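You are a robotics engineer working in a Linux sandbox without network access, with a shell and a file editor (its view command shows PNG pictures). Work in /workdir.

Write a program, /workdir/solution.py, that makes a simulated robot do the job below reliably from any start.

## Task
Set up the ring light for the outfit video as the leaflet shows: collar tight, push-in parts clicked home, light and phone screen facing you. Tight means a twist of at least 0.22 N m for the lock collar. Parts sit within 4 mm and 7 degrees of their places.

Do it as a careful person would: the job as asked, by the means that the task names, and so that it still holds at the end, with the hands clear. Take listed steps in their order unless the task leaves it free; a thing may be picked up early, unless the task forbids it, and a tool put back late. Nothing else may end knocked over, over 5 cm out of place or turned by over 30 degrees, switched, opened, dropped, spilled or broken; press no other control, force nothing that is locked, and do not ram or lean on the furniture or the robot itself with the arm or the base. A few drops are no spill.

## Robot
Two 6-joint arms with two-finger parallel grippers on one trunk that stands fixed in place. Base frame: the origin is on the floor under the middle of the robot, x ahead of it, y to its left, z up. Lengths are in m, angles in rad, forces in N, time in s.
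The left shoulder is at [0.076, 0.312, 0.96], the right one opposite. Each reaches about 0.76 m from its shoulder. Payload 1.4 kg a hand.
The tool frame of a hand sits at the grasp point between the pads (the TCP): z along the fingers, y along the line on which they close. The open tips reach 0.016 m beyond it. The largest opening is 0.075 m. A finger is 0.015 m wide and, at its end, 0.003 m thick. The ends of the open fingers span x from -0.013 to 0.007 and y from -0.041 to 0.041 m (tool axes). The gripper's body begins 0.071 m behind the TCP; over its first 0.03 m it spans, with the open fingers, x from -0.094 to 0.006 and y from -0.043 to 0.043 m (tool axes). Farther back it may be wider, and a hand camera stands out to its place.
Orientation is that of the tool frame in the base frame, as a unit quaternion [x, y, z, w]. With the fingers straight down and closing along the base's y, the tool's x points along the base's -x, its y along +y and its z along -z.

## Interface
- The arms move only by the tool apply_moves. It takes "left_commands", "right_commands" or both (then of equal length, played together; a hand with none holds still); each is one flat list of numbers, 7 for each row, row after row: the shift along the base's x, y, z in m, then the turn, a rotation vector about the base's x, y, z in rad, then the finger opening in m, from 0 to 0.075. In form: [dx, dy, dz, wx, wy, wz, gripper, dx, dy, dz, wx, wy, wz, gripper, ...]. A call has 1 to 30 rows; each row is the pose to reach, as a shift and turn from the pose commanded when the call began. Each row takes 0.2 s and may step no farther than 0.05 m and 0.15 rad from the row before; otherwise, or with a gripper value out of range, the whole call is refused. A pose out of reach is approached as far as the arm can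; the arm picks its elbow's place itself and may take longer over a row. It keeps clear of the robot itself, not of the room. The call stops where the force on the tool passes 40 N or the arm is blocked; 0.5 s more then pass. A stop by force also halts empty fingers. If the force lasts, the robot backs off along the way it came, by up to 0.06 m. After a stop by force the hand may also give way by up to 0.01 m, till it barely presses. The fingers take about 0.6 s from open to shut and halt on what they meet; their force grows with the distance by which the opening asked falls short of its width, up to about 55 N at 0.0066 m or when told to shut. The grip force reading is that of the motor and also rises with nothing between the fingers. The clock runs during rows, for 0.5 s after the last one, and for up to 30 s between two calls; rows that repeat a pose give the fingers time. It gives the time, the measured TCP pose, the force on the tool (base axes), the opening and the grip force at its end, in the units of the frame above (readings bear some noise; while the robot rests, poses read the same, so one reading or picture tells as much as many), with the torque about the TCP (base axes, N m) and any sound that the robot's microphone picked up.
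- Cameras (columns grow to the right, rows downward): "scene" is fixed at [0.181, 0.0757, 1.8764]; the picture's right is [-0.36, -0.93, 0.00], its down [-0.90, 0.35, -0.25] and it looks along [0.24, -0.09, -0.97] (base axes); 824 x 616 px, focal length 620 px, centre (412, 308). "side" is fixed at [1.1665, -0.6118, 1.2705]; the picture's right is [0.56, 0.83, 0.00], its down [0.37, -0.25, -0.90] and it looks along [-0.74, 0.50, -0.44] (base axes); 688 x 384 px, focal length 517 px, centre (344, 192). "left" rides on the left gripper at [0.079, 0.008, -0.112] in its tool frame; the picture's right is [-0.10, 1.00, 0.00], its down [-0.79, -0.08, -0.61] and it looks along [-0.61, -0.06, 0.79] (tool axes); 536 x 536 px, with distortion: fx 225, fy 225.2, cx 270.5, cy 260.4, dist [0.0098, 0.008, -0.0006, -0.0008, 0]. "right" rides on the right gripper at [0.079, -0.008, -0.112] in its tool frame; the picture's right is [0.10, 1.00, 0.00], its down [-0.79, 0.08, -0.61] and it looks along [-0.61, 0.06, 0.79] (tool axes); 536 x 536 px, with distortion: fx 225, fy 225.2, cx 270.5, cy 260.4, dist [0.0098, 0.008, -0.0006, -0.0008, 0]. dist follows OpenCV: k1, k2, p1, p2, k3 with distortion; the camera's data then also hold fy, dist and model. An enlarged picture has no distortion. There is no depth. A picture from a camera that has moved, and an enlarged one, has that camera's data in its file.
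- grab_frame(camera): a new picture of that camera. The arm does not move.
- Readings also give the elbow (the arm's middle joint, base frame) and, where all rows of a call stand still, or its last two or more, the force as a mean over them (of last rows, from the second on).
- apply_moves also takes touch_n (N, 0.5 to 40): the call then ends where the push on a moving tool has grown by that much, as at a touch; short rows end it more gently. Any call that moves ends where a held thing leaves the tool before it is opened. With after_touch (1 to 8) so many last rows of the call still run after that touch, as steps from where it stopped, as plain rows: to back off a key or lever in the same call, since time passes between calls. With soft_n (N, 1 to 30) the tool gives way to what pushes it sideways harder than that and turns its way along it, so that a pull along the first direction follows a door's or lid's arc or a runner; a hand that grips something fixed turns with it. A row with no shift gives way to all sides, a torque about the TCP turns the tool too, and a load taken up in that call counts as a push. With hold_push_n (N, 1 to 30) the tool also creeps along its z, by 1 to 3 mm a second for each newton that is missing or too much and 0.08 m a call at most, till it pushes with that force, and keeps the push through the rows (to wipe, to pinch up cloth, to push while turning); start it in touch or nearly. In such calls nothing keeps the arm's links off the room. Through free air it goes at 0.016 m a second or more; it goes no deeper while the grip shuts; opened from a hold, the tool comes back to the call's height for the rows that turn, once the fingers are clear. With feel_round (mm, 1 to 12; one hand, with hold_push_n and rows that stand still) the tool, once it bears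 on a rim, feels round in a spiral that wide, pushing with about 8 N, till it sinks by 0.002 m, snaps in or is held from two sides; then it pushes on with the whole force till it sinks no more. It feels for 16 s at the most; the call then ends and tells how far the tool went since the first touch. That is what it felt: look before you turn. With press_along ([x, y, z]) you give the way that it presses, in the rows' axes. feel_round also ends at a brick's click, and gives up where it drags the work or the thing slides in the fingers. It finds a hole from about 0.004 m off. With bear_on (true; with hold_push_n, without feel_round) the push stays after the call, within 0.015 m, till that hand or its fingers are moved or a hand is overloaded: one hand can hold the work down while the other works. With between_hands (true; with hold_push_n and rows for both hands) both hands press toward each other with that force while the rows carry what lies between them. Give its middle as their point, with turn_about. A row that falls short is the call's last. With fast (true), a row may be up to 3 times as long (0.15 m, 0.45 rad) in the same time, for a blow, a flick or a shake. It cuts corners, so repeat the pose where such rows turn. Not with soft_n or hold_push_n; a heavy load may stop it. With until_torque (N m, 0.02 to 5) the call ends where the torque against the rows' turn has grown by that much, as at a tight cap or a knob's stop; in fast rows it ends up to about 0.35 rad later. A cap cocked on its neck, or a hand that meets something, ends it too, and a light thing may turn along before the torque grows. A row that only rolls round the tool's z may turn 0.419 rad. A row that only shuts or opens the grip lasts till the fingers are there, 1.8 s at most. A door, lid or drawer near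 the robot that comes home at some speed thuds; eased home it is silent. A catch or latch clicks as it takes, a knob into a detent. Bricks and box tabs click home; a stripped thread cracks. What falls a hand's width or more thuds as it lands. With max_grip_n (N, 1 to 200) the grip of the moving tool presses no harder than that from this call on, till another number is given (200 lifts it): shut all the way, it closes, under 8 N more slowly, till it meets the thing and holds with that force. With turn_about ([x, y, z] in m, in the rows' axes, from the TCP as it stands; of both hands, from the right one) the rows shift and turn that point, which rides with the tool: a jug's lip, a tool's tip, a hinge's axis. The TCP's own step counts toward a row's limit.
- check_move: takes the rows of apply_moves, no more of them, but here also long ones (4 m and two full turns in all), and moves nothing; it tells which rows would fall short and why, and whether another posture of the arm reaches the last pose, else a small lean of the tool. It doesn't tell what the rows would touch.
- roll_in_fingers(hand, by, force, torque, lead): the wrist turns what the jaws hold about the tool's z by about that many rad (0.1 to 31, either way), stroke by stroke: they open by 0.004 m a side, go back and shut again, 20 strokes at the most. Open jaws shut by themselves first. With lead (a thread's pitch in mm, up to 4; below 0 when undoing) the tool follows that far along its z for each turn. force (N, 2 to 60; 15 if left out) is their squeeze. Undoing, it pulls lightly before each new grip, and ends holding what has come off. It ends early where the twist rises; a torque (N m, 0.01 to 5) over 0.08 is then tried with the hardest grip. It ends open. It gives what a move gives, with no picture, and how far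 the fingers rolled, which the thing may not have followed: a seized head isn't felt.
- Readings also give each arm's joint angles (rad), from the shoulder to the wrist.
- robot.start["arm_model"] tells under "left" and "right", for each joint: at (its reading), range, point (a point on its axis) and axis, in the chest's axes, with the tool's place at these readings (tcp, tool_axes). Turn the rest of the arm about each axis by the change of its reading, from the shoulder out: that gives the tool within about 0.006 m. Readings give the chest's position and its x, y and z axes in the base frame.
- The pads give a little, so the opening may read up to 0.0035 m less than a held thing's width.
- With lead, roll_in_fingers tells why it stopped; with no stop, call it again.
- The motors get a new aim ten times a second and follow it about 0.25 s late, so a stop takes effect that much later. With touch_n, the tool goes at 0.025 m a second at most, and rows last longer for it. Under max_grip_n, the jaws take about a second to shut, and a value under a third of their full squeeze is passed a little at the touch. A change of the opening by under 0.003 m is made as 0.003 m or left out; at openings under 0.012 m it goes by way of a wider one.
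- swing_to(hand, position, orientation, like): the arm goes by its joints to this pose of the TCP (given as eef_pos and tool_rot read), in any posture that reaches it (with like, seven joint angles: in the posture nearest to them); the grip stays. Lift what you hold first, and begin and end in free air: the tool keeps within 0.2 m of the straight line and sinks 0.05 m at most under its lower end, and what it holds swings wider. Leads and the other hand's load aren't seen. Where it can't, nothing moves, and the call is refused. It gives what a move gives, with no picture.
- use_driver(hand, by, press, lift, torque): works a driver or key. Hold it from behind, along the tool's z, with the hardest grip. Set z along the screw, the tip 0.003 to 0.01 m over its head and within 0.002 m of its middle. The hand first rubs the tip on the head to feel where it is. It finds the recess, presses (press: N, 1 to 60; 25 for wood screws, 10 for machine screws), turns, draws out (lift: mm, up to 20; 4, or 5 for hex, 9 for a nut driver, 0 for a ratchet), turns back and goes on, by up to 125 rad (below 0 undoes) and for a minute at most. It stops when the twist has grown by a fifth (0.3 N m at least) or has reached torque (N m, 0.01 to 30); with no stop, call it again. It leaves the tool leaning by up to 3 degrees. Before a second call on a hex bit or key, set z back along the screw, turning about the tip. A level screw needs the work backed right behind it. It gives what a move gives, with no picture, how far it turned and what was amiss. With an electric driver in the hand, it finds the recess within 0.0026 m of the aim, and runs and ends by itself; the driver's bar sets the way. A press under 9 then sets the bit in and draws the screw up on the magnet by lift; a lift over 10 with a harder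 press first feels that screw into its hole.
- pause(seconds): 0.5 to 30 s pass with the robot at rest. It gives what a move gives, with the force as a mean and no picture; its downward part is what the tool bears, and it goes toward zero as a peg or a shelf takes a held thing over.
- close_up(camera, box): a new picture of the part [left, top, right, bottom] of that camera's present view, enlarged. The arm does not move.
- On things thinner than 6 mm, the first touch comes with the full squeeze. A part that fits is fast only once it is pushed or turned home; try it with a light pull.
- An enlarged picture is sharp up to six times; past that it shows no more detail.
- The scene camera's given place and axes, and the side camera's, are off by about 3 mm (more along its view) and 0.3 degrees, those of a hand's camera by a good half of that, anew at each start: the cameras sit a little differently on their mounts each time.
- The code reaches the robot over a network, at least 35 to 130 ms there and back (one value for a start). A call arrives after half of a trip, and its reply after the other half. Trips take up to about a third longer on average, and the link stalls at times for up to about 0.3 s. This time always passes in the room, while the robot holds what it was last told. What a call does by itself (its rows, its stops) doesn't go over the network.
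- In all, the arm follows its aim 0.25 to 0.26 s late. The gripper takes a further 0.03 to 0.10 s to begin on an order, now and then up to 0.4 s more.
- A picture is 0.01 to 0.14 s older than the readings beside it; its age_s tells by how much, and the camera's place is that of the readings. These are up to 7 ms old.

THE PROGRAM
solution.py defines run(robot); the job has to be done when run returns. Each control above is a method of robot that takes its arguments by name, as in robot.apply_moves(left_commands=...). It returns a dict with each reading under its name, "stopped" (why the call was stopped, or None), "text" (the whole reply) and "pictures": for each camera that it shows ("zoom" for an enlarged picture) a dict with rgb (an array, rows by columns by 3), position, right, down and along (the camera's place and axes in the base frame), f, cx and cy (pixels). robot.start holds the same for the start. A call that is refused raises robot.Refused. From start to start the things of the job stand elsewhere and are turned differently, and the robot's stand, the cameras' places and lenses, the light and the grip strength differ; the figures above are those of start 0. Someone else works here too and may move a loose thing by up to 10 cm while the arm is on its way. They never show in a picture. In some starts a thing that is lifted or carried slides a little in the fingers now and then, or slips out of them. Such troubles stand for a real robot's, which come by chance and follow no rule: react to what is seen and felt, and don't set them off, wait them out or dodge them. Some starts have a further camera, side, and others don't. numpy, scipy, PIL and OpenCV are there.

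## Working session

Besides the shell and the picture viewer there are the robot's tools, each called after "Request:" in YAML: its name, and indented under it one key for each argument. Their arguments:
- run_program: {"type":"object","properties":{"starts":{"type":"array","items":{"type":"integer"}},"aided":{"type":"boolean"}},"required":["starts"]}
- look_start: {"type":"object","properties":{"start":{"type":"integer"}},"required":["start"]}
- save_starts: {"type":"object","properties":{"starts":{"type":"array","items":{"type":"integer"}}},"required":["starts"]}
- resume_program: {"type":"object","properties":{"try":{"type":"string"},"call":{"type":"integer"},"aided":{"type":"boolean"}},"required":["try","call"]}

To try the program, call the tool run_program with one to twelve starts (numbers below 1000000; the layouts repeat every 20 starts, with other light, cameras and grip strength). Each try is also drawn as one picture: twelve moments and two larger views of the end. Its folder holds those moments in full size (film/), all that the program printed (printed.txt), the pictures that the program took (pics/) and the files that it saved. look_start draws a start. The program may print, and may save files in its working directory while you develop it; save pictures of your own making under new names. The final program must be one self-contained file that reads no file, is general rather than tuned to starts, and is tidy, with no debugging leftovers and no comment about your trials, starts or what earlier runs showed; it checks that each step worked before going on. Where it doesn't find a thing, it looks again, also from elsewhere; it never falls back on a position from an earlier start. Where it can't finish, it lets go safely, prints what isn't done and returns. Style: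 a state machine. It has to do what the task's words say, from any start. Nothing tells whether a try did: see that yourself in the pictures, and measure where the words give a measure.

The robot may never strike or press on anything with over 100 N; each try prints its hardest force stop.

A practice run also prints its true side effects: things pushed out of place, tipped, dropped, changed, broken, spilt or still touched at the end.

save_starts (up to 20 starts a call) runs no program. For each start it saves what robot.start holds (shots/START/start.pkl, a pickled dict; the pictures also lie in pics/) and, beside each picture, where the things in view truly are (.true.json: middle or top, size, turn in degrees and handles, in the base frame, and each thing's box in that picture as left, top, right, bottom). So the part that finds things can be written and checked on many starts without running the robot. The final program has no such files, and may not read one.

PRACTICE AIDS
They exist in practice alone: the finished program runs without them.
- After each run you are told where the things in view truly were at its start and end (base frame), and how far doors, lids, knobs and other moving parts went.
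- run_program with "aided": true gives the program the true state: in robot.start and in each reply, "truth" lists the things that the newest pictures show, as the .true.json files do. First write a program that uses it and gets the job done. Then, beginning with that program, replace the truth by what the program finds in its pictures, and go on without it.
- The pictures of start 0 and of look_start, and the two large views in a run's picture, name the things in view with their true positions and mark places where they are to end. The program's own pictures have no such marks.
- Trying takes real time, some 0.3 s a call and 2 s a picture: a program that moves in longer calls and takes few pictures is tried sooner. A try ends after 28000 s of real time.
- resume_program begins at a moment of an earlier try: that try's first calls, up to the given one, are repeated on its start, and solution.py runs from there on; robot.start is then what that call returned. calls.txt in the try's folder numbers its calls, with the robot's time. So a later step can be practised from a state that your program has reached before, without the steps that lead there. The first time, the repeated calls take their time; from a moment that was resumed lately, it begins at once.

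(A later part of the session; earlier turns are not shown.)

Request:
run_program:
  starts: [80,82,83,86,87,88,89,90,91,93,96,97]

```text
start 80: the program ran to its end; ended at 1219 s after 792 calls; force stops 0; side effects: none; picture: runs/046_start80/film.png
truly, at the start (base frame, m): light stand base middle [0.545, 0.0, 0.793], turned -90.0 degrees; shutter remote middle [0.517, -0.205, 0.755], turned 151.0 degrees; crossbar middle [0.411, 0.219, 0.749], turned -97.0 degrees; phone middle [0.485, 0.345, 0.8], turned -90.0 degrees; battery pack middle [0.351, -0.205, 0.742], turned -176.0 degrees; battery pack middle [0.424, -0.313, 0.742], turned 6.0 degrees; dimmer knob middle [0.473, -0.452, 0.729], turned 111.0 degrees; lock collar middle [0.576, -0.414, 0.737], turned 168.0 degrees; ring light middle [0.605, 0.3, 0.82], turned -90.0 degrees; phone cradle middle [0.486, 0.215, 0.768], turned -90.0 degrees; microphone middle [0.654, -0.147, 0.74], turned -107.0 degrees; microphone windshield middle [0.587, -0.349, 0.747], turned -20.0 degrees; floral shorts middle [0.459, 0.569, 0.754], its own corners (two of the hem, then the upper outer ends) [[0.449, 0.523, 0.721], [0.578, 0.532, 0.721], [0.577, 0.636, 0.725], [0.429, 0.662, 0.722]], the middle of its top edge [0.535, 0.589, 0.721], 18% lying open
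truly, at the end (base frame, m): light stand base middle [0.42, -0.127, 0.793], turned -93.0 degrees; shutter remote middle [0.379, -0.223, 0.771], turned -93.0 degrees; crossbar middle [0.464, -0.129, 0.817], turned -93.0 degrees; phone middle [0.471, 0.007, 0.905], turned -92.0 degrees; battery pack middle [0.385, -0.101, 0.759], turned -93.0 degrees; battery pack middle [0.389, -0.033, 0.759], turned 86.0 degrees; dimmer knob middle [0.382, -0.167, 0.755], turned -170.0 degrees; lock collar middle [0.465, -0.129, 0.824], turned -129.0 degrees; ring light middle [0.465, -0.129, 0.932], turned -93.0 degrees; phone cradle middle [0.472, 0.006, 0.855], turned -92.0 degrees; microphone middle [0.457, -0.264, 0.855], turned 112.0 degrees; microphone windshield middle [0.457, -0.264, 0.885], turned 100.0 degrees
Setback: the right arm cannot reach there.
The stand is set up.

start 82: the program ran to its end; ended at 1286 s after 870 calls; force stops 1, the hardest at 40 N; side effects: none; picture: runs/046_start82/film.png
truly, at the start (base frame, m): light stand base middle [0.568, -0.028, 0.793], turned 84.0 degrees; shutter remote middle [0.518, -0.27, 0.755], turned 30.0 degrees; crossbar middle [0.363, 0.024, 0.745], turned 75.0 degrees; phone middle [0.515, 0.307, 0.8], turned -93.0 degrees; battery pack middle [0.416, -0.253, 0.742], turned -175.0 degrees; battery pack middle [0.402, -0.356, 0.742], turned 80.0 degrees; dimmer knob middle [0.326, -0.347, 0.734], turned -30.0 degrees; lock collar middle [0.509, -0.483, 0.736], turned 127.0 degrees; ring light middle [0.633, 0.256, 0.82], turned -93.0 degrees; phone cradle middle [0.509, 0.177, 0.768], turned -93.0 degrees; microphone middle [0.697, -0.26, 0.731], turned 29.0 degrees; microphone windshield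 middle [0.53, -0.343, 0.747], turned -74.0 degrees; beige felt board middle [0.517, -0.039, 0.731], turned -93.0 degrees; floral shorts middle [0.459, 0.519, 0.754], its own corners (two of the hem, then the upper outer ends) [[0.449, 0.473, 0.721], [0.578, 0.482, 0.721], [0.578, 0.586, 0.725], [0.429, 0.612, 0.722]], the middle of its top edge [0.535, 0.539, 0.721], 18% lying open
truly, at the end (base frame, m): light stand base middle [0.446, -0.071, 0.793], turned -93.0 degrees; shutter remote middle [0.405, -0.167, 0.771], turned -93.0 degrees; crossbar middle [0.49, -0.073, 0.817], turned -92.0 degrees; phone middle [0.495, 0.062, 0.905], turned -92.0 degrees; battery pack middle [0.414, 0.022, 0.759], turned -93.0 degrees; battery pack middle [0.411, -0.046, 0.759], turned 87.0 degrees; dimmer knob middle [0.408, -0.112, 0.755], turned 109.0 degrees; lock collar middle [0.491, -0.073, 0.824], turned -115.0 degrees; ring light middle [0.491, -0.073, 0.932], turned -91.0 degrees; phone cradle middle [0.496, 0.062, 0.855], turned -92.0 degrees; microphone middle [0.485, -0.208, 0.855], turned 55.0 degrees; microphone windshield middle [0.485, -0.208, 0.885], turned 116.0 degrees; floral shorts middle [0.459, 0.519, 0.754], its own corners (two of the hem, then the upper outer ends) [[0.449, 0.473, 0.721], [0.578, 0.482, 0.721], [0.578, 0.586, 0.725], [0.429, 0.612, 0.722]], the middle of its top edge [0.535, 0.539, 0.721], 18% lying open
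The stand is set up.

start 83: the program ran to its end; ended at 1277 s after 800 calls; force stops 0; side effects: none; picture: runs/046_start83/film.png
truly, at the start (base frame, m): light stand base middle [0.462, -0.145, 0.793], turned 170.0 degrees; shutter remote middle [0.53, -0.46, 0.755], turned -169.0 degrees; crossbar middle [0.372, 0.122, 0.749], turned 111.0 degrees; phone middle [0.471, 0.259, 0.8], turned -89.0 degrees; battery pack middle [0.331, -0.356, 0.74], turned -2.0 degrees; battery pack middle [0.472, -0.361, 0.742], turned 51.0 degrees; dimmer knob middle [0.644, -0.452, 0.738], turned -16.0 degrees; lock collar middle [0.361, -0.458, 0.737], turned -106.0 degrees; ring light middle [0.592, 0.217, 0.82], turned -89.0 degrees; phone cradle middle [0.474, 0.129, 0.768], turned -89.0 degrees; microphone middle [0.416, -0.522, 0.74], turned 154.0 degrees; microphone windshield middle [0.637, -0.308, 0.747], turned 170.0 degrees; beige felt board middle [0.498, -0.085, 0.731], turned -89.0 degrees
truly, at the end (base frame, m): light stand base middle [0.413, -0.108, 0.793], turned -92.0 degrees; shutter remote middle [0.373, -0.205, 0.771], turned -92.0 degrees; crossbar middle [0.458, -0.109, 0.817], turned -92.0 degrees; phone middle [0.463, 0.027, 0.905], turned -92.0 degrees; battery pack middle [0.378, -0.083, 0.759], turned 88.0 degrees; battery pack middle [0.38, -0.015, 0.758], turned 88.0 degrees; dimmer knob middle [0.375, -0.149, 0.755], turned -2.0 degrees; lock collar middle [0.458, -0.109, 0.824], turned -42.0 degrees; ring light middle [0.458, -0.109, 0.932], turned -92.0 degrees; phone cradle middle [0.464, 0.026, 0.855], turned -92.0 degrees; microphone middle [0.452, -0.244, 0.855], turned -122.0 degrees; microphone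 windshield middle [0.452, -0.244, 0.885], turned -108.0 degrees; floral shorts middle [0.459, 0.469, 0.754], its own corners (two of the hem, then the upper outer ends) [[0.449, 0.423, 0.721], [0.578, 0.432, 0.721], [0.578, 0.536, 0.725], [0.429, 0.562, 0.722]], the middle of its top edge [0.535, 0.489, 0.721], 18% lying open
Setback: the left arm finds no clear way.
The stand is set up.

start 86: the program ran to its end; ended at 1142 s after 728 calls; force stops 0; side effects: none; picture: runs/046_start86/film.png
truly, at the start (base frame, m): light stand base middle [0.545, -0.15, 0.793], turned -90.0 degrees; shutter remote middle [0.494, -0.429, 0.755], turned -27.0 degrees; crossbar middle [0.396, 0.147, 0.75], turned 98.0 degrees; phone middle [0.485, 0.195, 0.8], turned -90.0 degrees; battery pack middle [0.426, -0.543, 0.742], turned -65.0 degrees; battery pack middle [0.569, -0.336, 0.742], turned -51.0 degrees; dimmer knob middle [0.373, -0.29, 0.738], turned -55.0 degrees; lock collar middle [0.441, -0.372, 0.737], turned -115.0 degrees; ring light middle [0.605, 0.15, 0.82], turned -90.0 degrees; phone cradle middle [0.486, 0.065, 0.768], turned -90.0 degrees; microphone middle [0.654, -0.502, 0.74], turned -95.0 degrees; microphone windshield middle [0.569, -0.426, 0.747], turned -3.0 degrees; beige felt board middle [0.505, -0.15, 0.731], turned -90.0 degrees; floral shorts middle [0.459, 0.419, 0.754], its own corners (two of the hem, then the upper outer ends) [[0.449, 0.373, 0.721], [0.578, 0.382, 0.721], [0.578, 0.486, 0.725], [0.429, 0.512, 0.722]], the middle of its top edge [0.535, 0.439, 0.721], 18% lying open
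truly, at the end (base frame, m): light stand base middle [0.437, -0.164, 0.793], turned -92.0 degrees; shutter remote middle [0.398, -0.261, 0.771], turned -91.0 degrees; crossbar middle [0.482, -0.165, 0.817], turned -91.0 degrees; phone middle [0.485, -0.03, 0.905], turned -92.0 degrees; battery pack middle [0.402, -0.139, 0.759], turned 89.0 degrees; battery pack middle [0.404, -0.071, 0.759], turned 89.0 degrees; dimmer knob middle [0.4, -0.205, 0.755], turned -6.0 degrees; lock collar middle [0.482, -0.165, 0.824], turned -115.0 degrees; ring light middle [0.483, -0.166, 0.932], turned -91.0 degrees; phone cradle middle [0.485, -0.03, 0.855], turned -91.0 degrees; microphone middle [0.479, -0.3, 0.855], turned -168.0 degrees; microphone windshield middle [0.479, -0.3, 0.885], turned 162.0 degrees; floral shorts middle [0.459, 0.419, 0.754], its own corners (two of the hem, then the upper outer ends) [[0.449, 0.373, 0.721], [0.578, 0.382, 0.721], [0.578, 0.486, 0.725], [0.429, 0.512, 0.722]], the middle of its top edge [0.535, 0.439, 0.721], 18% lying open
Setback: the microphone is not in the fingers.
Setback: the microphone did not stay where it was put.
Setback: the windshield is not where it was.
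The stand is set up.

start 87: the program ran to its end; ended at 1372 s after 844 calls; force stops 2, the hardest at 40 N; side effects: none; picture: runs/046_start87/film.png
truly, at the start (base frame, m): light stand base middle [0.514, 0.009, 0.793], turned 25.0 degrees; shutter remote middle [0.742, -0.155, 0.747], turned -178.0 degrees; crossbar middle [0.38, 0.299, 0.744], turned -79.0 degrees; phone middle [0.525, 0.35, 0.8], turned -90.0 degrees; battery pack middle [0.472, -0.198, 0.742], turned -168.0 degrees; battery pack middle [0.472, -0.399, 0.742], turned 60.0 degrees; dimmer knob middle [0.388, -0.17, 0.738], turned -94.0 degrees; lock collar middle [0.598, -0.309, 0.737], turned 177.0 degrees; ring light middle [0.645, 0.305, 0.82], turned -90.0 degrees; phone cradle middle [0.526, 0.22, 0.768], turned -90.0 degrees; microphone middle [0.505, -0.452, 0.735], turned 12.0 degrees; microphone windshield middle [0.659, -0.264, 0.747], turned -97.0 degrees; beige felt board middle [0.546, 0.005, 0.731], turned -90.0 degrees
truly, at the end (base frame, m): light stand base middle [0.479, -0.014, 0.793], turned -92.0 degrees; shutter remote middle [0.441, -0.11, 0.771], turned -91.0 degrees; crossbar middle [0.524, -0.014, 0.817], turned -92.0 degrees; phone middle [0.528, 0.12, 0.905], turned -92.0 degrees; battery pack middle [0.446, 0.079, 0.759], turned -92.0 degrees; battery pack middle [0.444, 0.011, 0.759], turned 88.0 degrees; dimmer knob middle [0.442, -0.055, 0.755], turned 1.0 degrees; lock collar middle [0.524, -0.015, 0.824], turned 155.0 degrees; ring light middle [0.525, -0.015, 0.932], turned -92.0 degrees; phone cradle middle [0.528, 0.121, 0.855], turned -92.0 degrees; microphone middle [0.519, -0.149, 0.855], turned -128.0 degrees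; microphone windshield middle [0.519, -0.149, 0.885], turned 116.0 degrees
The stand is set up.

start 88: the program ran to its end; ended at 1204 s after 745 calls; force stops 0; side effects: none; picture: runs/046_start88/film.png
truly, at the start (base frame, m): light stand base middle [0.54, 0.004, 0.793], turned -91.0 degrees; shutter remote middle [0.653, -0.258, 0.755], turned 67.0 degrees; crossbar middle [0.371, 0.308, 0.75], turned -92.0 degrees; phone middle [0.488, 0.35, 0.8], turned -91.0 degrees; battery pack middle [0.518, -0.183, 0.742], turned 42.0 degrees; battery pack middle [0.447, -0.488, 0.733], turned -25.0 degrees; dimmer knob middle [0.312, -0.152, 0.729], turned 129.0 degrees; lock collar middle [0.383, -0.363, 0.737], turned 33.0 degrees; ring light middle [0.608, 0.303, 0.82], turned -91.0 degrees; phone cradle middle [0.486, 0.22, 0.768], turned -91.0 degrees; microphone middle [0.642, -0.214, 0.74], turned 0.0 degrees; microphone windshield middle [0.595, -0.374, 0.747], turned -137.0 degrees; beige felt board middle [0.5, 0.005, 0.731], turned -91.0 degrees
truly, at the end (base frame, m): light stand base middle [0.432, 0.001, 0.793], turned -92.0 degrees; shutter remote middle [0.392, -0.096, 0.771], turned -92.0 degrees; crossbar middle [0.476, 0.0, 0.817], turned -92.0 degrees; phone middle [0.482, 0.136, 0.905], turned -92.0 degrees; battery pack middle [0.397, 0.027, 0.759], turned 89.0 degrees; battery pack middle [0.399, 0.095, 0.759], turned 88.0 degrees; dimmer knob middle [0.395, -0.039, 0.755], turned 111.0 degrees; lock collar middle [0.477, 0.0, 0.824], turned 80.0 degrees; ring light middle [0.477, 0.0, 0.932], turned -92.0 degrees; phone cradle middle [0.482, 0.135, 0.855], turned -92.0 degrees; microphone middle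 [0.471, -0.135, 0.855], turned -100.0 degrees; microphone windshield middle [0.471, -0.135, 0.885], turned 117.0 degrees
Setback: the left arm cannot reach there.
Setback: no grip reaches the phone.
Setback: no grip reaches the phone.
The stand is set up.

start 89: the program ran to its end; ended at 1492 s after 965 calls; force stops 0; side effects: none; picture: runs/046_start89/film.png
truly, at the start (base frame, m): light stand base middle [0.55, 0.063, 0.792], turned 1.0 degrees; shutter remote middle [0.342, -0.332, 0.755], turned -171.0 degrees; crossbar middle [0.365, 0.265, 0.75], turned -90.0 degrees; phone middle [0.467, 0.34, 0.8], turned -90.0 degrees; battery pack middle [0.465, -0.191, 0.742], turned 19.0 degrees; battery pack middle [0.354, -0.396, 0.742], turned 166.0 degrees; dimmer knob middle [0.478, -0.332, 0.738], turned 91.0 degrees; lock collar middle [0.579, -0.144, 0.737], turned 128.0 degrees; ring light middle [0.587, 0.296, 0.82], turned -90.0 degrees; phone cradle middle [0.468, 0.21, 0.768], turned -90.0 degrees; microphone middle [0.561, -0.382, 0.74], turned 177.0 degrees; microphone windshield middle [0.615, -0.492, 0.738], turned 157.0 degrees; beige felt board middle [0.489, -0.005, 0.731], turned -90.0 degrees
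truly, at the end (base frame, m): light stand base middle [0.416, -0.1, 0.793], turned -91.0 degrees; shutter remote middle [0.377, -0.197, 0.771], turned -91.0 degrees; crossbar middle [0.46, -0.1, 0.817], turned -91.0 degrees; phone middle [0.462, 0.035, 0.905], turned -90.0 degrees; battery pack middle [0.382, -0.007, 0.759], turned 88.0 degrees; battery pack middle [0.38, -0.075, 0.759], turned -91.0 degrees; dimmer knob middle [0.379, -0.141, 0.755], turned 60.0 degrees; lock collar middle [0.461, -0.101, 0.824], turned -141.0 degrees; ring light middle [0.461, -0.101, 0.932], turned -91.0 degrees; phone cradle middle [0.463, 0.035, 0.855], turned -90.0 degrees; microphone middle [0.458, -0.235, 0.855], turned -107.0 degrees; microphone windshield middle [0.458, -0.235, 0.885], turned -148.0 degrees; floral shorts middle [0.459, 0.569, 0.754], its own corners (two of the hem, then the upper outer ends) [[0.449, 0.523, 0.721], [0.578, 0.532, 0.721], [0.577, 0.636, 0.725], [0.429, 0.662, 0.722]], the middle of its top edge [0.535, 0.589, 0.721], 18% lying open
Setback: the knob is not in its seat.
Setback: the knob is not where it was.
Setback: the knob is not where it was.
Setback: the knob is not where it was.
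Setback: the knob is not in its seat.
The stand is set up.

start 90: the program ran to its end; ended at 1154 s after 690 calls; force stops 0; side effects: none; picture: runs/046_start90/film.png
truly, at the start (base frame, m): light stand base middle [0.545, -0.05, 0.793], turned -90.0 degrees; shutter remote middle [0.57, -0.394, 0.755], turned 36.0 degrees; crossbar middle [0.414, 0.003, 0.746], turned 96.0 degrees; phone middle [0.485, 0.295, 0.8], turned -90.0 degrees; battery pack middle [0.321, -0.305, 0.738], turned 3.0 degrees; battery pack middle [0.654, -0.255, 0.742], turned 10.0 degrees; dimmer knob middle [0.386, -0.203, 0.738], turned 149.0 degrees; lock collar middle [0.46, -0.378, 0.737], turned 178.0 degrees; ring light middle [0.605, 0.25, 0.82], turned -90.0 degrees; phone cradle middle [0.486, 0.165, 0.768], turned -90.0 degrees; microphone middle [0.508, -0.473, 0.74], turned 151.0 degrees; microphone windshield middle [0.389, -0.258, 0.747], turned -69.0 degrees; beige felt board middle [0.505, -0.05, 0.731], turned -90.0 degrees; floral shorts middle [0.459, 0.519, 0.754], its own corners (two of the hem, then the upper outer ends) [[0.449, 0.473, 0.721], [0.578, 0.482, 0.721], [0.578, 0.586, 0.725], [0.429, 0.612, 0.722]], the middle of its top edge [0.535, 0.539, 0.721], 18% lying open
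truly, at the end (base frame, m): light stand base middle [0.437, -0.074, 0.793], turned -92.0 degrees; shutter remote middle [0.398, -0.171, 0.771], turned -91.0 degrees; crossbar middle [0.483, -0.075, 0.817], turned -92.0 degrees; phone middle [0.487, 0.06, 0.905], turned -91.0 degrees; battery pack middle [0.404, 0.019, 0.759], turned -92.0 degrees; battery pack middle [0.402, -0.049, 0.759], turned 89.0 degrees; dimmer knob middle [0.4, -0.115, 0.755], turned 86.0 degrees; lock collar middle [0.482, -0.075, 0.824], turned -118.0 degrees; ring light middle [0.483, -0.075, 0.932], turned -91.0 degrees; phone cradle middle [0.488, 0.06, 0.855], turned -91.0 degrees; microphone middle [0.478, -0.21, 0.855], turned -92.0 degrees; microphone windshield middle [0.478, -0.21, 0.885], turned -176.0 degrees; floral shorts middle [0.459, 0.519, 0.754], its own corners (two of the hem, then the upper outer ends) [[0.449, 0.473, 0.721], [0.578, 0.482, 0.721], [0.578, 0.586, 0.725], [0.429, 0.612, 0.722]], the middle of its top edge [0.535, 0.539, 0.721], 18% lying open
The stand is set up.

start 91: the program ran to its end; ended at 1575 s after 969 calls; force stops 2, the hardest at 48 N; side effects: none; picture: runs/046_start91/film.png
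truly, at the start (base frame, m): light stand base middle [0.506, -0.062, 0.793], turned -18.0 degrees; shutter remote middle [0.438, -0.209, 0.755], turned 170.0 degrees; crossbar middle [0.322, 0.283, 0.733], turned 89.0 degrees; phone middle [0.485, 0.345, 0.8], turned -90.0 degrees; battery pack middle [0.686, -0.267, 0.739], turned 113.0 degrees; battery pack middle [0.513, -0.308, 0.742], turned -178.0 degrees; dimmer knob middle [0.653, -0.204, 0.738], turned -158.0 degrees; lock collar middle [0.549, -0.394, 0.737], turned -122.0 degrees; ring light middle [0.605, 0.3, 0.82], turned -90.0 degrees; phone cradle middle [0.486, 0.215, 0.768], turned -90.0 degrees; microphone middle [0.316, -0.258, 0.731], turned 111.0 degrees; microphone windshield middle [0.456, -0.52, 0.738], turned 66.0 degrees; beige felt board middle [0.505, 0.0, 0.731], turned -90.0 degrees
truly, at the end (base frame, m): light stand base middle [0.405, -0.09, 0.793], turned -91.0 degrees; shutter remote middle [0.368, -0.188, 0.771], turned -91.0 degrees; crossbar middle [0.449, -0.091, 0.817], turned -91.0 degrees; phone middle [0.485, 0.344, 0.8], turned -91.0 degrees; battery pack middle [0.369, -0.065, 0.759], turned 89.0 degrees; battery pack middle [0.37, 0.003, 0.758], turned -91.0 degrees; dimmer knob middle [0.368, -0.131, 0.755], turned -119.0 degrees; lock collar middle [0.45, -0.09, 0.824], turned -71.0 degrees; ring light middle [0.581, -0.079, 0.741], turned -112.0 degrees; phone cradle middle [0.453, 0.044, 0.855], turned -92.0 degrees; microphone middle [0.446, -0.226, 0.855], turned -140.0 degrees; microphone windshield middle [0.446, -0.226, 0.885], turned 29.0 degrees; floral shorts middle [0.459, 0.569, 0.754], its own corners (two of the hem, then the upper outer ends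) [[0.449, 0.523, 0.721], [0.578, 0.532, 0.721], [0.577, 0.636, 0.725], [0.429, 0.662, 0.722]], the middle of its top edge [0.535, 0.589, 0.721], 18% lying open
Setback: the knob is not where it was.
Setback: the microphone is not in its seat.
Setback: the ring light is not in its seat.
Setback: no camera finds the ring light.
Setback: the base is not where it was.
Setback: the base is not where it was.
Setback: the fingers missed the base.
Setback: no grip reaches the ring light.
Setback: no grip reaches the ring light.
Setback: no grip reaches the ring light.
Setback: no grip reaches the ring light.
Stopped, as no grip reaches the ring light. Not done: ring light, phone

start 93: the program ran to its end; ended at 1107 s after 712 calls; force stops 0; side effects: none; picture: runs/046_start93/film.png
truly, at the start (base frame, m): light stand base middle [0.503, -0.053, 0.793], turned 10.0 degrees; shutter remote middle [0.438, -0.408, 0.755], turned 7.0 degrees; crossbar middle [0.327, 0.274, 0.75], turned -87.0 degrees; phone middle [0.426, 0.353, 0.8], turned -87.0 degrees; battery pack middle [0.504, -0.221, 0.742], turned 174.0 degrees; battery pack middle [0.35, -0.342, 0.742], turned -152.0 degrees; dimmer knob middle [0.571, -0.219, 0.738], turned 30.0 degrees; lock collar middle [0.314, -0.13, 0.737], turned 129.0 degrees; ring light middle [0.548, 0.314, 0.82], turned -87.0 degrees; phone cradle middle [0.432, 0.223, 0.768], turned -87.0 degrees; microphone middle [0.494, -0.331, 0.74], turned 57.0 degrees; microphone windshield middle [0.633, -0.313, 0.746], turned 83.0 degrees; beige felt board middle [0.461, 0.009, 0.731], turned -87.0 degrees; floral shorts middle [0.409, 0.569, 0.754], its own corners (two of the hem, then the upper outer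 ends) [[0.399, 0.523, 0.721], [0.528, 0.532, 0.721], [0.528, 0.636, 0.725], [0.379, 0.662, 0.722]], the middle of its top edge [0.485, 0.589, 0.721], 18% lying open
truly, at the end (base frame, m): light stand base middle [0.389, -0.048, 0.793], turned -88.0 degrees; shutter remote middle [0.357, -0.147, 0.771], turned -88.0 degrees; crossbar middle [0.433, -0.046, 0.817], turned -86.0 degrees; phone middle [0.424, 0.089, 0.905], turned -86.0 degrees; battery pack middle [0.349, 0.043, 0.759], turned -88.0 degrees; battery pack middle [0.352, -0.025, 0.759], turned -88.0 degrees; dimmer knob middle [0.354, -0.091, 0.755], turned 99.0 degrees; lock collar middle [0.434, -0.046, 0.824], turned 130.0 degrees; ring light middle [0.434, -0.046, 0.932], turned -88.0 degrees; phone cradle middle [0.425, 0.088, 0.855], turned -86.0 degrees; microphone middle [0.443, -0.181, 0.855], turned -55.0 degrees; microphone windshield middle [0.443, -0.181, 0.885], turned -69.0 degrees; floral shorts middle [0.409, 0.569, 0.754], its own corners (two of the hem, then the upper outer ends) [[0.399, 0.523, 0.721], [0.528, 0.532, 0.721], [0.528, 0.636, 0.725], [0.379, 0.662, 0.722]], the middle of its top edge [0.485, 0.589, 0.721], 18% lying open
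The stand is set up.

start 96: the program ran to its end; ended at 1119 s after 719 calls; force stops 0; side effects: none; picture: runs/046_start96/film.png
truly, at the start (base frame, m): light stand base middle [0.504, 0.057, 0.793], turned -172.0 degrees; shutter remote middle [0.483, -0.265, 0.755], turned 17.0 degrees; crossbar middle [0.415, 0.438, 0.742], turned -3.0 degrees; phone middle [0.428, 0.353, 0.8], turned -88.0 degrees; battery pack middle [0.337, -0.159, 0.742], turned -4.0 degrees; battery pack middle [0.377, -0.387, 0.742], turned -10.0 degrees; dimmer knob middle [0.496, -0.173, 0.738], turned 27.0 degrees; lock collar middle [0.539, -0.405, 0.737], turned 169.0 degrees; ring light middle [0.55, 0.311, 0.82], turned -88.0 degrees; phone cradle middle [0.432, 0.223, 0.768], turned -88.0 degrees; microphone middle [0.342, -0.28, 0.74], turned 79.0 degrees; microphone windshield middle [0.489, -0.353, 0.747], turned -67.0 degrees; beige felt board middle [0.458, 0.008, 0.731], turned -88.0 degrees; floral shorts middle [0.409, 0.619, 0.754], its own corners (two of the hem, then the upper outer ends) [[0.399, 0.573, 0.721], [0.528, 0.582, 0.721], [0.528, 0.686, 0.725], [0.379, 0.712, 0.722]], the middle of its top edge [0.485, 0.639, 0.721], 18% lying open
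truly, at the end (base frame, m): light stand base middle [0.382, -0.027, 0.793], turned -86.0 degrees; shutter remote middle [0.353, -0.127, 0.771], turned -86.0 degrees; crossbar middle [0.426, -0.024, 0.817], turned -86.0 degrees; phone middle [0.417, 0.112, 0.905], turned -86.0 degrees; battery pack middle [0.34, 0.063, 0.759], turned 93.0 degrees; battery pack middle [0.345, -0.005, 0.759], turned 94.0 degrees; dimmer knob middle [0.349, -0.071, 0.755], turned 2.0 degrees; lock collar middle [0.427, -0.024, 0.824], turned -152.0 degrees; ring light middle [0.427, -0.024, 0.932], turned -87.0 degrees; phone cradle middle [0.418, 0.111, 0.855], turned -86.0 degrees; microphone middle [0.435, -0.159, 0.855], turned 142.0 degrees; microphone windshield middle [0.435, -0.159, 0.885], turned 112.0 degrees
Setback: the left arm finds no clear way.
The stand is set up.

start 97: the program ran to its end; ended at 1289 s after 864 calls; force stops 0; side effects: none; picture: runs/046_start97/film.png
truly, at the start (base frame, m): light stand base middle [0.492, -0.043, 0.792], turned -178.0 degrees; shutter remote middle [0.672, -0.389, 0.755], turned -83.0 degrees; crossbar middle [0.433, 0.22, 0.75], turned -90.0 degrees; phone middle [0.535, 0.295, 0.8], turned -90.0 degrees; battery pack middle [0.577, -0.507, 0.738], turned -87.0 degrees; battery pack middle [0.448, -0.202, 0.742], turned 176.0 degrees; dimmer knob middle [0.366, -0.324, 0.729], turned 151.0 degrees; lock collar middle [0.726, -0.266, 0.735], turned -148.0 degrees; ring light middle [0.655, 0.25, 0.82], turned -90.0 degrees; phone cradle middle [0.536, 0.165, 0.768], turned -90.0 degrees; microphone middle [0.715, -0.33, 0.74], turned -16.0 degrees; microphone windshield middle [0.454,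 -0.42, 0.747], turned -50.0 degrees; beige felt board middle [0.555, -0.05, 0.731], turned -90.0 degrees
truly, at the end (base frame, m): light stand base middle [0.486, -0.091, 0.793], turned -89.0 degrees; shutter remote middle [0.452, -0.189, 0.771], turned -89.0 degrees; crossbar middle [0.531, -0.09, 0.817], turned -89.0 degrees; phone middle [0.529, 0.046, 0.905], turned -89.0 degrees; battery pack middle [0.45, -0.067, 0.759], turned -89.0 degrees; battery pack middle [0.449, 0.001, 0.759], turned -89.0 degrees; dimmer knob middle [0.451, -0.133, 0.755], turned -143.0 degrees; lock collar middle [0.531, -0.09, 0.824], turned -129.0 degrees; ring light middle [0.532, -0.09, 0.932], turned -89.0 degrees; phone cradle middle [0.529, 0.045, 0.855], turned -89.0 degrees; microphone middle [0.533, -0.225, 0.855], turned 123.0 degrees; microphone windshield middle [0.533, -0.225, 0.885], turned 111.0 degrees
The stand is set up.
```

```bash
cd /workdir; for r in runs/046_*; do echo == $r $(tail -1 $r/log.txt); grep -h "SETBACK\|Traceback\|stopped\|thud\|crack" $r/log.txt | grep -v "blocked" | cut -c1-230; done
```

```text
== runs/046_start80 #792 END wall 2139
#508 SAYS ['stopped in row 9 (right hand): the torque grew by the amount asked; the commanded pose is now the measured one']
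#648 SETBACK the right arm cannot reach there in ['insert', 'insert', 'line', 'straight']
== runs/046_start82 #870 END wall 2263
#125 SAYS ['stopped in row 4 (right hand): the force on the tool passed its limit at 40 N (the readings are from after the stop); the commanded pose is now the measured one']
#640 SAYS ['stopped in row 13 (right hand): the torque grew by the amount asked; the commanded pose is now the measured one']
== runs/046_start83 #800 END wall 2259
#166 SETBACK the left arm finds no clear way in ['place_base', 'slide', 'park', 'travel', 'route']
#560 SAYS ['stopped in row 21 (right hand): the torque grew by the amount asked; the commanded pose is now the measured one']
== runs/046_start86 #728 END wall 2041
#420 SAYS ['stopped in row 14 (right hand): the torque grew by the amount asked; the commanded pose is now the measured one']
#490 SETBACK the microphone is not in the fingers in ['fetch', 'relay', 'take', 'check_hold']
#507 SETBACK the microphone did not stay where it was put in ['carry_on', 'put_away', 'set_down']
#572 SETBACK the windshield is not where it was in ['fetch', 'take', 'grip']
== runs/046_start87 #844 END wall 2370
#68 SAYS ['stopped in row 3 (left hand): the force on the tool passed its limit at 40 N (the readings are from after the stop); the commanded pose is now the measured one']
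#279 SAYS ['heard: snap', 'stopped in row 3 (right hand): the force on the tool passed its limit at 40 N (the readings are from after the stop); the commanded pose is now the measured one']
#622 SAYS ['stopped in row 4 (right hand): the torque grew by the amount asked; the commanded pose is now the measured one']
== runs/046_start88 #745 END wall 2137
#449 SAYS ['stopped in row 12 (right hand): the torque grew by the amount asked; the commanded pose is now the measured one']
#675 SETBACK the left arm cannot reach there in ['insert', 'insert', 'line_up', 'travel', 'route']
#680 SETBACK no grip reaches the phone in ['carry_on', 'put_away', 'leg']
#683 SETBACK no grip reaches the phone in ['carry_on', 'put_away', 'leg']
== runs/046_start89 #965 END wall 2570
#372 SETBACK the knob is not in its seat in ['inspect']
#389 SETBACK the knob is not where it was in ['fetch', 'take', 'grip']
#406 SETBACK the knob is not where it was in ['fetch', 'take', 'grip']
#422 SETBACK the knob is not where it was in ['fetch', 'take', 'grip']
#479 SETBACK the knob is not in its seat in ['inspect']
#699 SAYS ['stopped in row 10 (right hand): the torque grew by the amount asked; the commanded pose is now the measured one']
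== runs/046_start90 #690 END wall 1965
#454 SAYS ['stopped in row 27 (right hand): the torque grew by the amount asked; the commanded pose is now the measured one']
== runs/046_start91 #969 END wall 2801
#272 SETBACK the knob is not where it was in ['fetch', 'examine']
#539 SAYS ['stopped in row 12 (right hand): the torque grew by the amount asked; the commanded pose is now the measured one']
#647 SETBACK the microphone is not in its seat in ['inspect']
#792 SETBACK the ring light is not in its seat in ['inspect']
#863 SETBACK no camera finds the ring light in ['search']
#903 SETBACK the base is not where it was in ['place_base', 'slide', 'grip']
#907 SAYS ['heard: pop, thud']
#919 SETBACK the base is not where it was in ['place_base', 'slide', 'grip']
#932 SAYS ['stopped in row 7 (right hand): the force on the tool passed its limit at 41 N (the readings are from after the stop); the commanded pose is now the measured one']
#935 SAYS ['stopped in row 2 (right hand): the force on the tool passed its limit at 48 N (the readings are from after the stop); the commanded pose is now the measured one']
#939 SETBACK the fingers missed the base in ['place_base', 'slide', 'grip']
#948 SETBACK no grip reaches the ring light in ['fetch', 'plan_leg', 'leg']
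#955 SETBACK no grip reaches the ring light in ['fetch', 'plan_leg', 'leg']
#961 SETBACK no grip reaches the ring light in ['fetch', 'plan_leg', 'leg']
#967 SETBACK no grip reaches the ring light in ['fetch', 'plan_leg', 'leg']
== runs/046_start93 #712 END wall 2032
#507 SAYS ['stopped in row 9 (right hand): the torque grew by the amount asked; the commanded pose is now the measured one']
== runs/046_start96 #719 END wall 2066
#151 SETBACK the left arm finds no clear way in ['place_base', 'slide', 'park', 'travel', 'route']
#473 SAYS ['stopped in row 10 (right hand): the torque grew by the amount asked; the commanded pose is now the measured one']
== runs/046_start97 #864 END wall 2261
#627 SAYS ['stopped in row 24 (right hand): the torque grew by the amount asked; the commanded pose is now the measured one']
```

View /workdir/runs/046_start91/film.png

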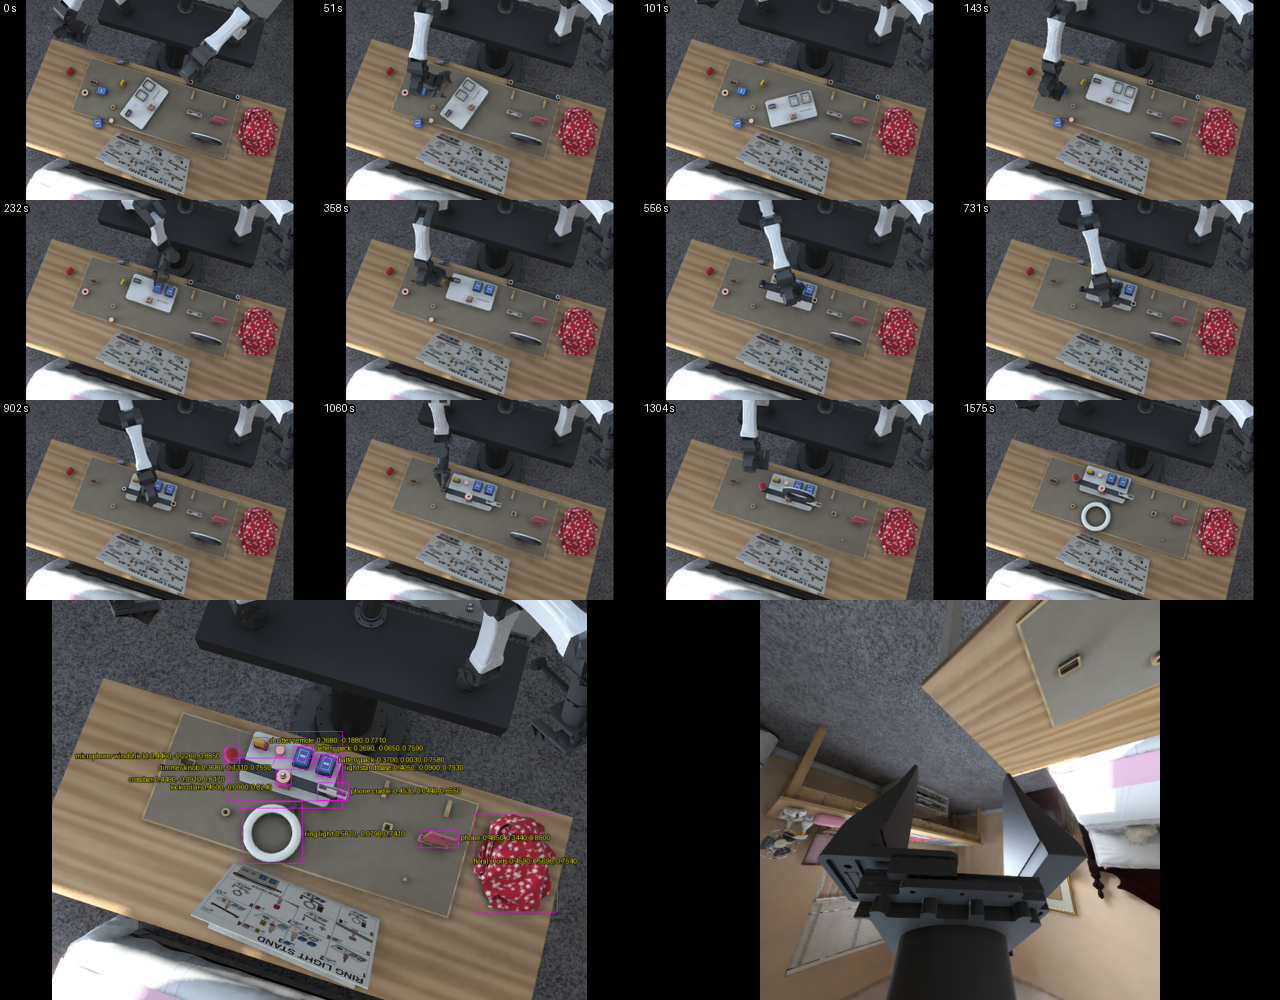

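```bash
cd /workdir; awk -F'[# ]' '$2>=755 && $2<=910' runs/046_start91/log.txt | grep -v "settle \[" | cut -c1-190 | grep -v "guises" | head -190
```

```text
#755   move left 6 line line_up at [ 477.  -33. 1038.] short [ 0.9  0.8 -0.1] 0.3deg F [ 4. -6.  1.] w31.1
#756   left base ok  q0.73 s0 n249 moved [ 1.  -0.1  1.5] 0.2deg cpu0.1
#756   left ring light ok  q0.61 s0 n453 moved [0.2 0.  0.1] 0.2deg cpu0.4
#756 DOUBT 2.0573831864116925
#757   move left 4 line line_up at [ 478.  -33. 1034.] short [-0.1 -0.3 -1.7] 0.2deg F [ 5. -6.  2.] w31.1
#758   left base ok  q0.72 s0 n247 moved [ 0.3 -0.   0.8] 0.1deg cpu0.1
#758   left ring light ok  q0.61 s0 n453 moved [ 0.1 -0.  -0. ] 0.1deg cpu0.3
#759   move left 2 settle settle at [ 478.  -33. 1030.] short [-0.6 -0.1  2.9] 0.2deg F [ 1. -1. -1.] w31.1
#760   move left 9 line insert at [ 479.  -34. 1023.] short [  0.    1.2 -12.7] 1.4deg F [ 5. -7.  4.] w31.1
#762   move left 4 push insert at [ 474.  -33. 1008.] short [5.3 1.  2.5] 1.2deg F [ 4. -3.  6.] w31.0 push [-0. -0. -7.]
#764   left base ok  q0.76 s0 n321 moved [0.7 0.6 0.3] 0.1deg cpu0.1
#764   left ring light ok  q0.62 s3 n455 moved [ 1.2 -1.2  0.2] 1.6deg cpu0.4
#764 HEIGHT [  1.    -6.4    0.12 -29.1  -25.61 -28.74]
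#765   move left 7 line insert at [ 474.  -32. 1035.] short [ 1.1 -1.3  5.5] 0.9deg F [-4.  4. -4.] w31.0
#766   move left 3 travel line_up at [ 478.  -33. 1058.] short [-0.5 -0.9 -0.2] 0.2deg F [-6.  5. -5.] w31.0
#767   left base ok  q0.72 s0 n344 moved [ 0.7 -0.3  0.9] 0.2deg cpu0.1
#767   left ring light ok  q0.62 s1 n454 moved [0.4 0.  0.3] 0.4deg cpu0.4
#768   move left 6 line line_up at [ 477.  -33. 1037.] short [0.9 0.8 0.9] 0.6deg F [ 4. -6.  2.] w31.0
#769   move left 2 settle settle at [ 479.  -34. 1035.] short [-0.2  0.6  2.1] 0.2deg F [ 2. -1. -1.] w31.0
#770   left base ok  q0.73 s1 n252 moved [1.6 0.9 1.1] 0.2deg cpu0.1
#770   left ring light ok  q0.61 s0 n453 moved [ 0.2  0.  -0. ] 0.2deg cpu0.4
#770 DOUBT 1.955731049522947
#771   move left 3 line line_up at [ 477.  -33. 1035.] short [ 0.3 -0.2 -3.9] 0.3deg F [ 7. -7.  2.] w31.0
#772   left base ok  q0.74 s0 n248 moved [0.3 0.  1. ] 0.1deg cpu0.1
#772   left ring light ok  q0.60 s0 n454 moved [0.1 0.  0.1] 0.1deg cpu0.3
#773   move left 2 settle settle at [ 479.  -35. 1030.] short [-0.3  0.8  2.1] 0.5deg F [-1.  2. -3.] w31.0
#774   move left 2 settle settle at [ 479.  -34. 1032.] short [-0.9  0.7 -1. ] 0.3deg F [ 7. -6.  2.] w31.0
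#775   move left 2 settle settle at [ 478.  -34. 1027.] short [ 0.6 -0.7  3. ] 0.3deg F [ 1. -2.  0.] w30.8
#776   move left 8 line insert at [ 477.  -32. 1025.] short [  0.8  -1.3 -14.6] 1.1deg F [ 2. -3.  3.] w30.8
#778   move left 4 push insert at [ 474.  -31. 1023.] short [  4.1  -0.6 -12.4] 1.0deg F [ 1. -1. 11.] w30.8 push [-0. -0. -7.]
#780   left base ok  q0.75 s0 n333 moved [-0.4 -0.3  0.5] 0.1deg cpu0.1
#780   left ring light ok  q0.62 s0 n452 moved [0.2 0.1 0.1] 0.3deg cpu0.4
#780 HEIGHT [ -0.02   1.35  16.59   0.17 -17.19  -6.71]
#782   move left 6 push insert at [ 471.  -29. 1020.] short [  5.   -1.2 -10.2] 0.7deg F [ 0. -0. 18.] w31.0 push [ -0.  -0. -14.]
#784   left base ok  q0.74 s0 n334 moved [-0.1 -0.5  0.5] 0.1deg cpu0.1
#784   left ring light ok  q0.62 s0 n452 moved [0.  0.  0.1] 0.0deg cpu0.4
#784 HEIGHT [  0.26   0.81  15.79  -2.79 -21.67  -6.39]
#787   move left 8 line let_go at [ 449.  -14. 1067.] short [-1.  -0.5  3.4] 0.3deg F [ 4. -3. -0.] w49.0
#787 STATE inspect ring light t 1267.0 wall 2266
#788   left base ok  q0.73 s0 n288 moved [-0.4 -0.8  0.4] 0.1deg cpu0.1
#788   left ring light BAD q0.16 s3 n492 moved [-2.  -0.6 -0.7] 1.1deg cpu0.3
#790   move left 32 travel park at [ 231.  461. 1124.] short [ 4.7  3.7 -4.6] 0.6deg F [ 0. -1. -2.] w49.0
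#791   move right 16 travel visit at [ 390.  -83. 1048.] short [-0.5  3.5  0.9] 0.4deg F [-0. -0.  1.] w58.9
#792   right base ok  q0.66 s0 n251 moved [-0.6 -0.3  0.4] 0.1deg cpu0.2
#792   right ring light BAD q0.13 s4 n513 moved [-1.2  5.3  0.6] 0.8deg cpu0.2
#792 SEATED ring light False False [ -0.84  45.16 127.23] tilt 1.3
#792 SETBACK the ring light is not in its seat in ['inspect']
#792 STATE recover ring light t 1279.3 wall 2278
#794 STATE survey ring light t 1282.7 wall 2281
#795   move right 16 travel park at [ 230. -464. 1126.] short [-1.3 -4.2 -1.4] 0.7deg F [ 1.  0. -1.] w74.9
#796   scene base ok  q0.55 s1 n435 moved [0.3 0.1 1.3] 0.1deg cpu0.4
#797   scene phone ok  q0.63 s0 n449 moved [-0.   0.  -0.1] 0.1deg cpu0.3
#799   scene ring light BAD q0.03 s1 n383 moved [ 0.  -1.3 -0.1] 2.6deg cpu0.4
#799 STATE search ring light t 1286.7 wall 2289
#800   move right 14 travel visit at [ 496. -291.  918.] short [ 0.8  0.2 -0.5] 0.6deg F [-4. -0. -1.] w74.9
#802   move right 6 travel visit at [ 583. -237.  871.] short [ 0.   2.7 -1. ] 0.6deg F [-7. -1.  1.] w74.9
#804   move right 9 travel visit at [ 498. -447.  917.] short [-0.2  0.9  2.7] 0.7deg F [-2.  1. -1.] w74.9
#806   move right 10 travel visit at [ 331. -243.  898.] short [ 0.5 -1.2  0.6] 0.5deg F [ 2.  1. -2.] w74.9
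#808   right ring light BAD q0.05 s1 n411 moved [-4.4  2.6 -1.3] 0.5deg cpu0.4
#808     spot ring light [ 856. -369.  738.] 0.17
#809     spot ring light [799. 408. 738.] 0.15
#810     spot ring light [ 832. -432.  738.] 0.14
#811     spot ring light [832. 480. 738.] 0.14
#813   move right 14 travel park at [ 229. -469. 1127.] short [ 0.9  0.9 -2.3] 1.0deg F [2. 0. 0.] w74.9
#814   move left 21 travel visit at [487.  94. 996.] short [-43.2 -93.7 -77.6] 18.2deg F [ 2. 15. 22.] w65.2
#816   left ring light BAD q0.10 s2 n507 moved [ 4.3 -0.8  1.1] 3.2deg cpu0.4
#816     spot ring light [ 598. -162.  738.] 0.18
#817     spot ring light [ 490. -180.  738.] 0.16
#818     spot ring light [ 601. -204.  738.] 0.13
#819     spot ring light [ 601. -120.  738.] 0.13
#821   move left 12 travel visit at [334. 193. 820.] short [41.3 90.5 78.2] 17.6deg F [ 2. -1. -1.] w67.0
#823   left ring light BAD q0.12 s4 n401 moved [5.  5.8 5. ] 1.7deg cpu0.3
#823     spot ring light [292. 192. 738.] 0.13
#824   left ring light ok  q0.73 s0 n199 moved [-0.4 -4.5  2.8] 0.4deg cpu0.2
#824 STATE survey ring light t 1336.2 wall 2391
#825   move left 17 travel park at [ 235.  464. 1119.] short [0.3 0.4 0.1] 0.3deg F [ 1.  1. -1.] w67.0
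#826   scene base ok  q0.65 s1 n436 moved [ 0.4 -0.5  1.1] 0.1deg cpu0.4
#827   scene ring light BAD q0.07 s0 n497 moved [0.6 2.5 0.4] 0.6deg cpu0.3
#828   scene phone ok  q0.63 s0 n449 moved [-0.  -0.3 -0.1] 0.1deg cpu0.3
#830   scene ring light BAD q0.03 s1 n381 moved [-0.   0.6  0. ] 2.5deg cpu0.4
#830 STATE search ring light t 1346.1 wall 2403
#831   move right 14 travel visit at [ 499. -289.  917.] short [-2.4 -2.6  0.9] 1.3deg F [-4. -0. -0.] w74.9
#833   move right 6 travel visit at [ 582. -237.  871.] short [ 0.7  2.1 -0.6] 0.6deg F [-3.  0. -0.] w74.9
#835   move right 9 travel visit at [ 496. -446.  916.] short [ 1.1 -0.3  3.4] 0.6deg F [-1.  1. -2.] w74.9
#837   move right 10 travel visit at [ 333. -245.  900.] short [-1.3  0.2 -2.2] 0.7deg F [4. 0. 1.] w74.9
#839   right ring light BAD q0.06 s1 n433 moved [ 3.1 -2.6  0. ] 2.6deg cpu0.5
#839     spot ring light [850. 558. 738.] 0.17
#840     spot ring light [ 862. -435.  738.] 0.15
#841     spot ring light [ 850. -534.  738.] 0.14
#842     spot ring light [856. 315. 738.] 0.13
#844   move right 14 travel park at [ 227. -467. 1125.] short [ 3.  -0.1 -1.1] 1.0deg F [ 2.  0. -1.] w74.9
#845 SAYS ['heard: snap']
#845   move left 21 travel visit at [488.  48. 958.] short [-43.8 -46.6 -39.9] 11.8deg F [ 7. 11. 13.] w65.9
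#847   left ring light BAD q0.01 s0 n548 moved [0.5 0.3 0.3] 0.4deg cpu0.3
#847     spot ring light [ 613. -309.  738.] 0.18
#848     spot ring light [ 502. -315.  738.] 0.17
#849     spot ring light [ 538. -258.  738.] 0.16
#850     spot ring light [847. 240. 738.] 0.16
#852   move left 10 travel visit at [331. 238. 858.] short [44.7 45.5 39.9] 11.6deg F [ 2.  0. -0.] w67.0
#854   left ring light BAD q0.04 s3 n318 moved [5.7 1.2 6.5] 0.8deg cpu0.2
#854     spot ring light [ 583. -369.  738.] 0.15
#855     spot ring light [ 610. -399.  738.] 0.14
#856     spot ring light [ 619. -465.  738.] 0.12
#858   move left 12 travel visit at [559. 258. 915.] short [ 0.2 -0.8  0.7] 0.3deg F [-7. -1. -2.] w67.0
#860   left ring light BAD q0.09 s4 n506 moved [ 6.2 -5.6  2.7] 3.3deg cpu0.4
#860     spot ring light [868. 177. 738.] 0.16
#861     spot ring light [868.  54. 738.] 0.13
#862     spot ring light [ 862. -459.  738.] 0.12
#863 SETBACK no camera finds the ring light in ['search']
#863 STATE recover ring light t 1410.0 wall 2527
#865 STATE survey ring light t 1423.3 wall 2535
#866   move left 18 travel park at [ 235.  464. 1121.] short [ 1.   0.1 -1.6] 0.4deg F [-1.  1.  0.] w75.1
#867   scene base BAD q0.47 s24 n431 moved [  4.  -25.5  -0.2] 6.2deg cpu0.4
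#868   scene phone ok  q0.63 s0 n449 moved [-0.1 -0.2 -0.1] 0.0deg cpu0.3
#869     spot base [433. -63. 738.] 0.43
#870     spot base [439. -21. 738.] 0.32
#871     spot base [ 430. -105.  738.] 0.29
#872     spot base [385. -57. 738.] 0.25
#873   scene base ok  q0.70 s0 n442 moved [0.1 0.4 0.4] 0.3deg cpu0.2
#874   scene ring light BAD q0.03 s1 n382 moved [-0.8 -0.7 -0. ] 1.9deg cpu0.4
#874 STATE search ring light t 1427.7 wall 2556
#875   move right 14 travel visit at [ 503. -291.  919.] short [-3.8 -0.6 -1.4] 1.1deg F [1. 0. 1.] w74.9
#877   move right 13 travel visit at [ 599. -251.  901.] short [ 2.7 -0.6  1. ] 0.6deg F [-1. -0.  2.] w74.9
#879   right ring light BAD q0.26 s27 n455 moved [39.9 -9.4  8.3] 8.1deg cpu0.4
#879     spot ring light [859. 183. 738.] 0.13
#881   move right 9 travel visit at [ 497. -447.  919.] short [-1.   1.3  1.2] 0.3deg F [ 3. -0.  1.] w74.9
#883   move right 10 travel visit at [ 332. -251.  898.] short [ 0.3 -0.3 -0. ] 0.3deg F [ 4. -0.  2.] w74.9
#885   right ring light BAD q0.01 s0 n79 moved [-0.7 -0.4 -1.8] 0.0deg cpu0.2
#886   move right 17 travel park at [ 228. -467. 1125.] short [ 1.3 -0.6 -0.8] 1.0deg F [ 0. -2.  1.] w74.9
#887   move left 21 travel visit at [469.  47. 953.] short [-24.7 -45.4 -34.8] 6.4deg F [-0. 16. 11.] w73.8
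#889   left ring light BAD q0.04 s0 n407 moved [ 1.  -0.6  0.2] 1.4deg cpu0.4
#889     spot ring light [334. -84. 738.] 0.19
#890     spot ring light [853. 240. 738.] 0.17
#891     spot ring light [346. -45. 738.] 0.13
#892     spot ring light [ 334. -126.  738.] 0.13
#893   left ring light ok  q0.53 s0 n273 moved [ 0.7 -2.   4.1] 2.6deg cpu0.2
#893 STATE survey ring light t 1463.7 wall 2617
#894   move left 19 travel park at [ 210.  417. 1086.] short [25.  47.2 33.9] 6.6deg F [2. 2. 3.] w75.1
#895   scene base ok  q0.66 s0 n426 moved [ 1.4 -1.4  1.3] 0.7deg cpu0.4
#897   scene phone ok  q0.63 s0 n449 moved [-0.1 -0.3 -0.1] 0.1deg cpu0.2
#897 STATE choose ring light t 1480.2 wall 2643
#898 STATE place_base ring light t 1480.2 wall 2644
#899   move left 5 travel park at [ 237.  466. 1115.] short [-1.8 -1.6  4.8] 1.8deg F [-0. -2. -4.] w75.1
#900   move right 21 travel grip at [460. -54. 843.] short [ -9.9 -13.9 -21.3] 4.7deg F [-7. -0.  8.] w46.8
#901   right base ok  q0.62 s11 n292 moved [ 5.4 -4.   2.6] 3.6deg cpu0.3
#902   move right 6 line grip at [500. -57. 847.] short [-26.1 -13.5 -49.1] 6.4deg F [-8. -0. 19.] w47.0
#903   right base BAD q0.29 s3 n382 moved [-2.3  3.1 -1.3] 0.6deg cpu0.3
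#903 SETBACK the base is not where it was in ['place_base', 'slide', 'grip']
#903 STATE recover ring light t 1490.3 wall 2657
#906   move right 8 line get_clear at [441. -78. 773.] short [ 3.5 10.6 63.6] 3.3deg F [ 6.  6. -5.] w65.3
#906 STATE survey ring light t 1495.6 wall 2670
#907 SAYS ['heard: pop, thud']
#907   move right 21 travel park at [ 197. -485. 1118.] short [32.9 17.2  6.3] 7.9deg F [ 0.  1. -3.] w65.0
#908   scene base BAD q0.27 s21 n448 moved [-22.9 -13.8   1.7] 5.5deg cpu0.4
#910   scene phone ok  q0.63 s0 n449 moved [-0.  -0.1 -0.1] 0.0deg cpu0.2
```

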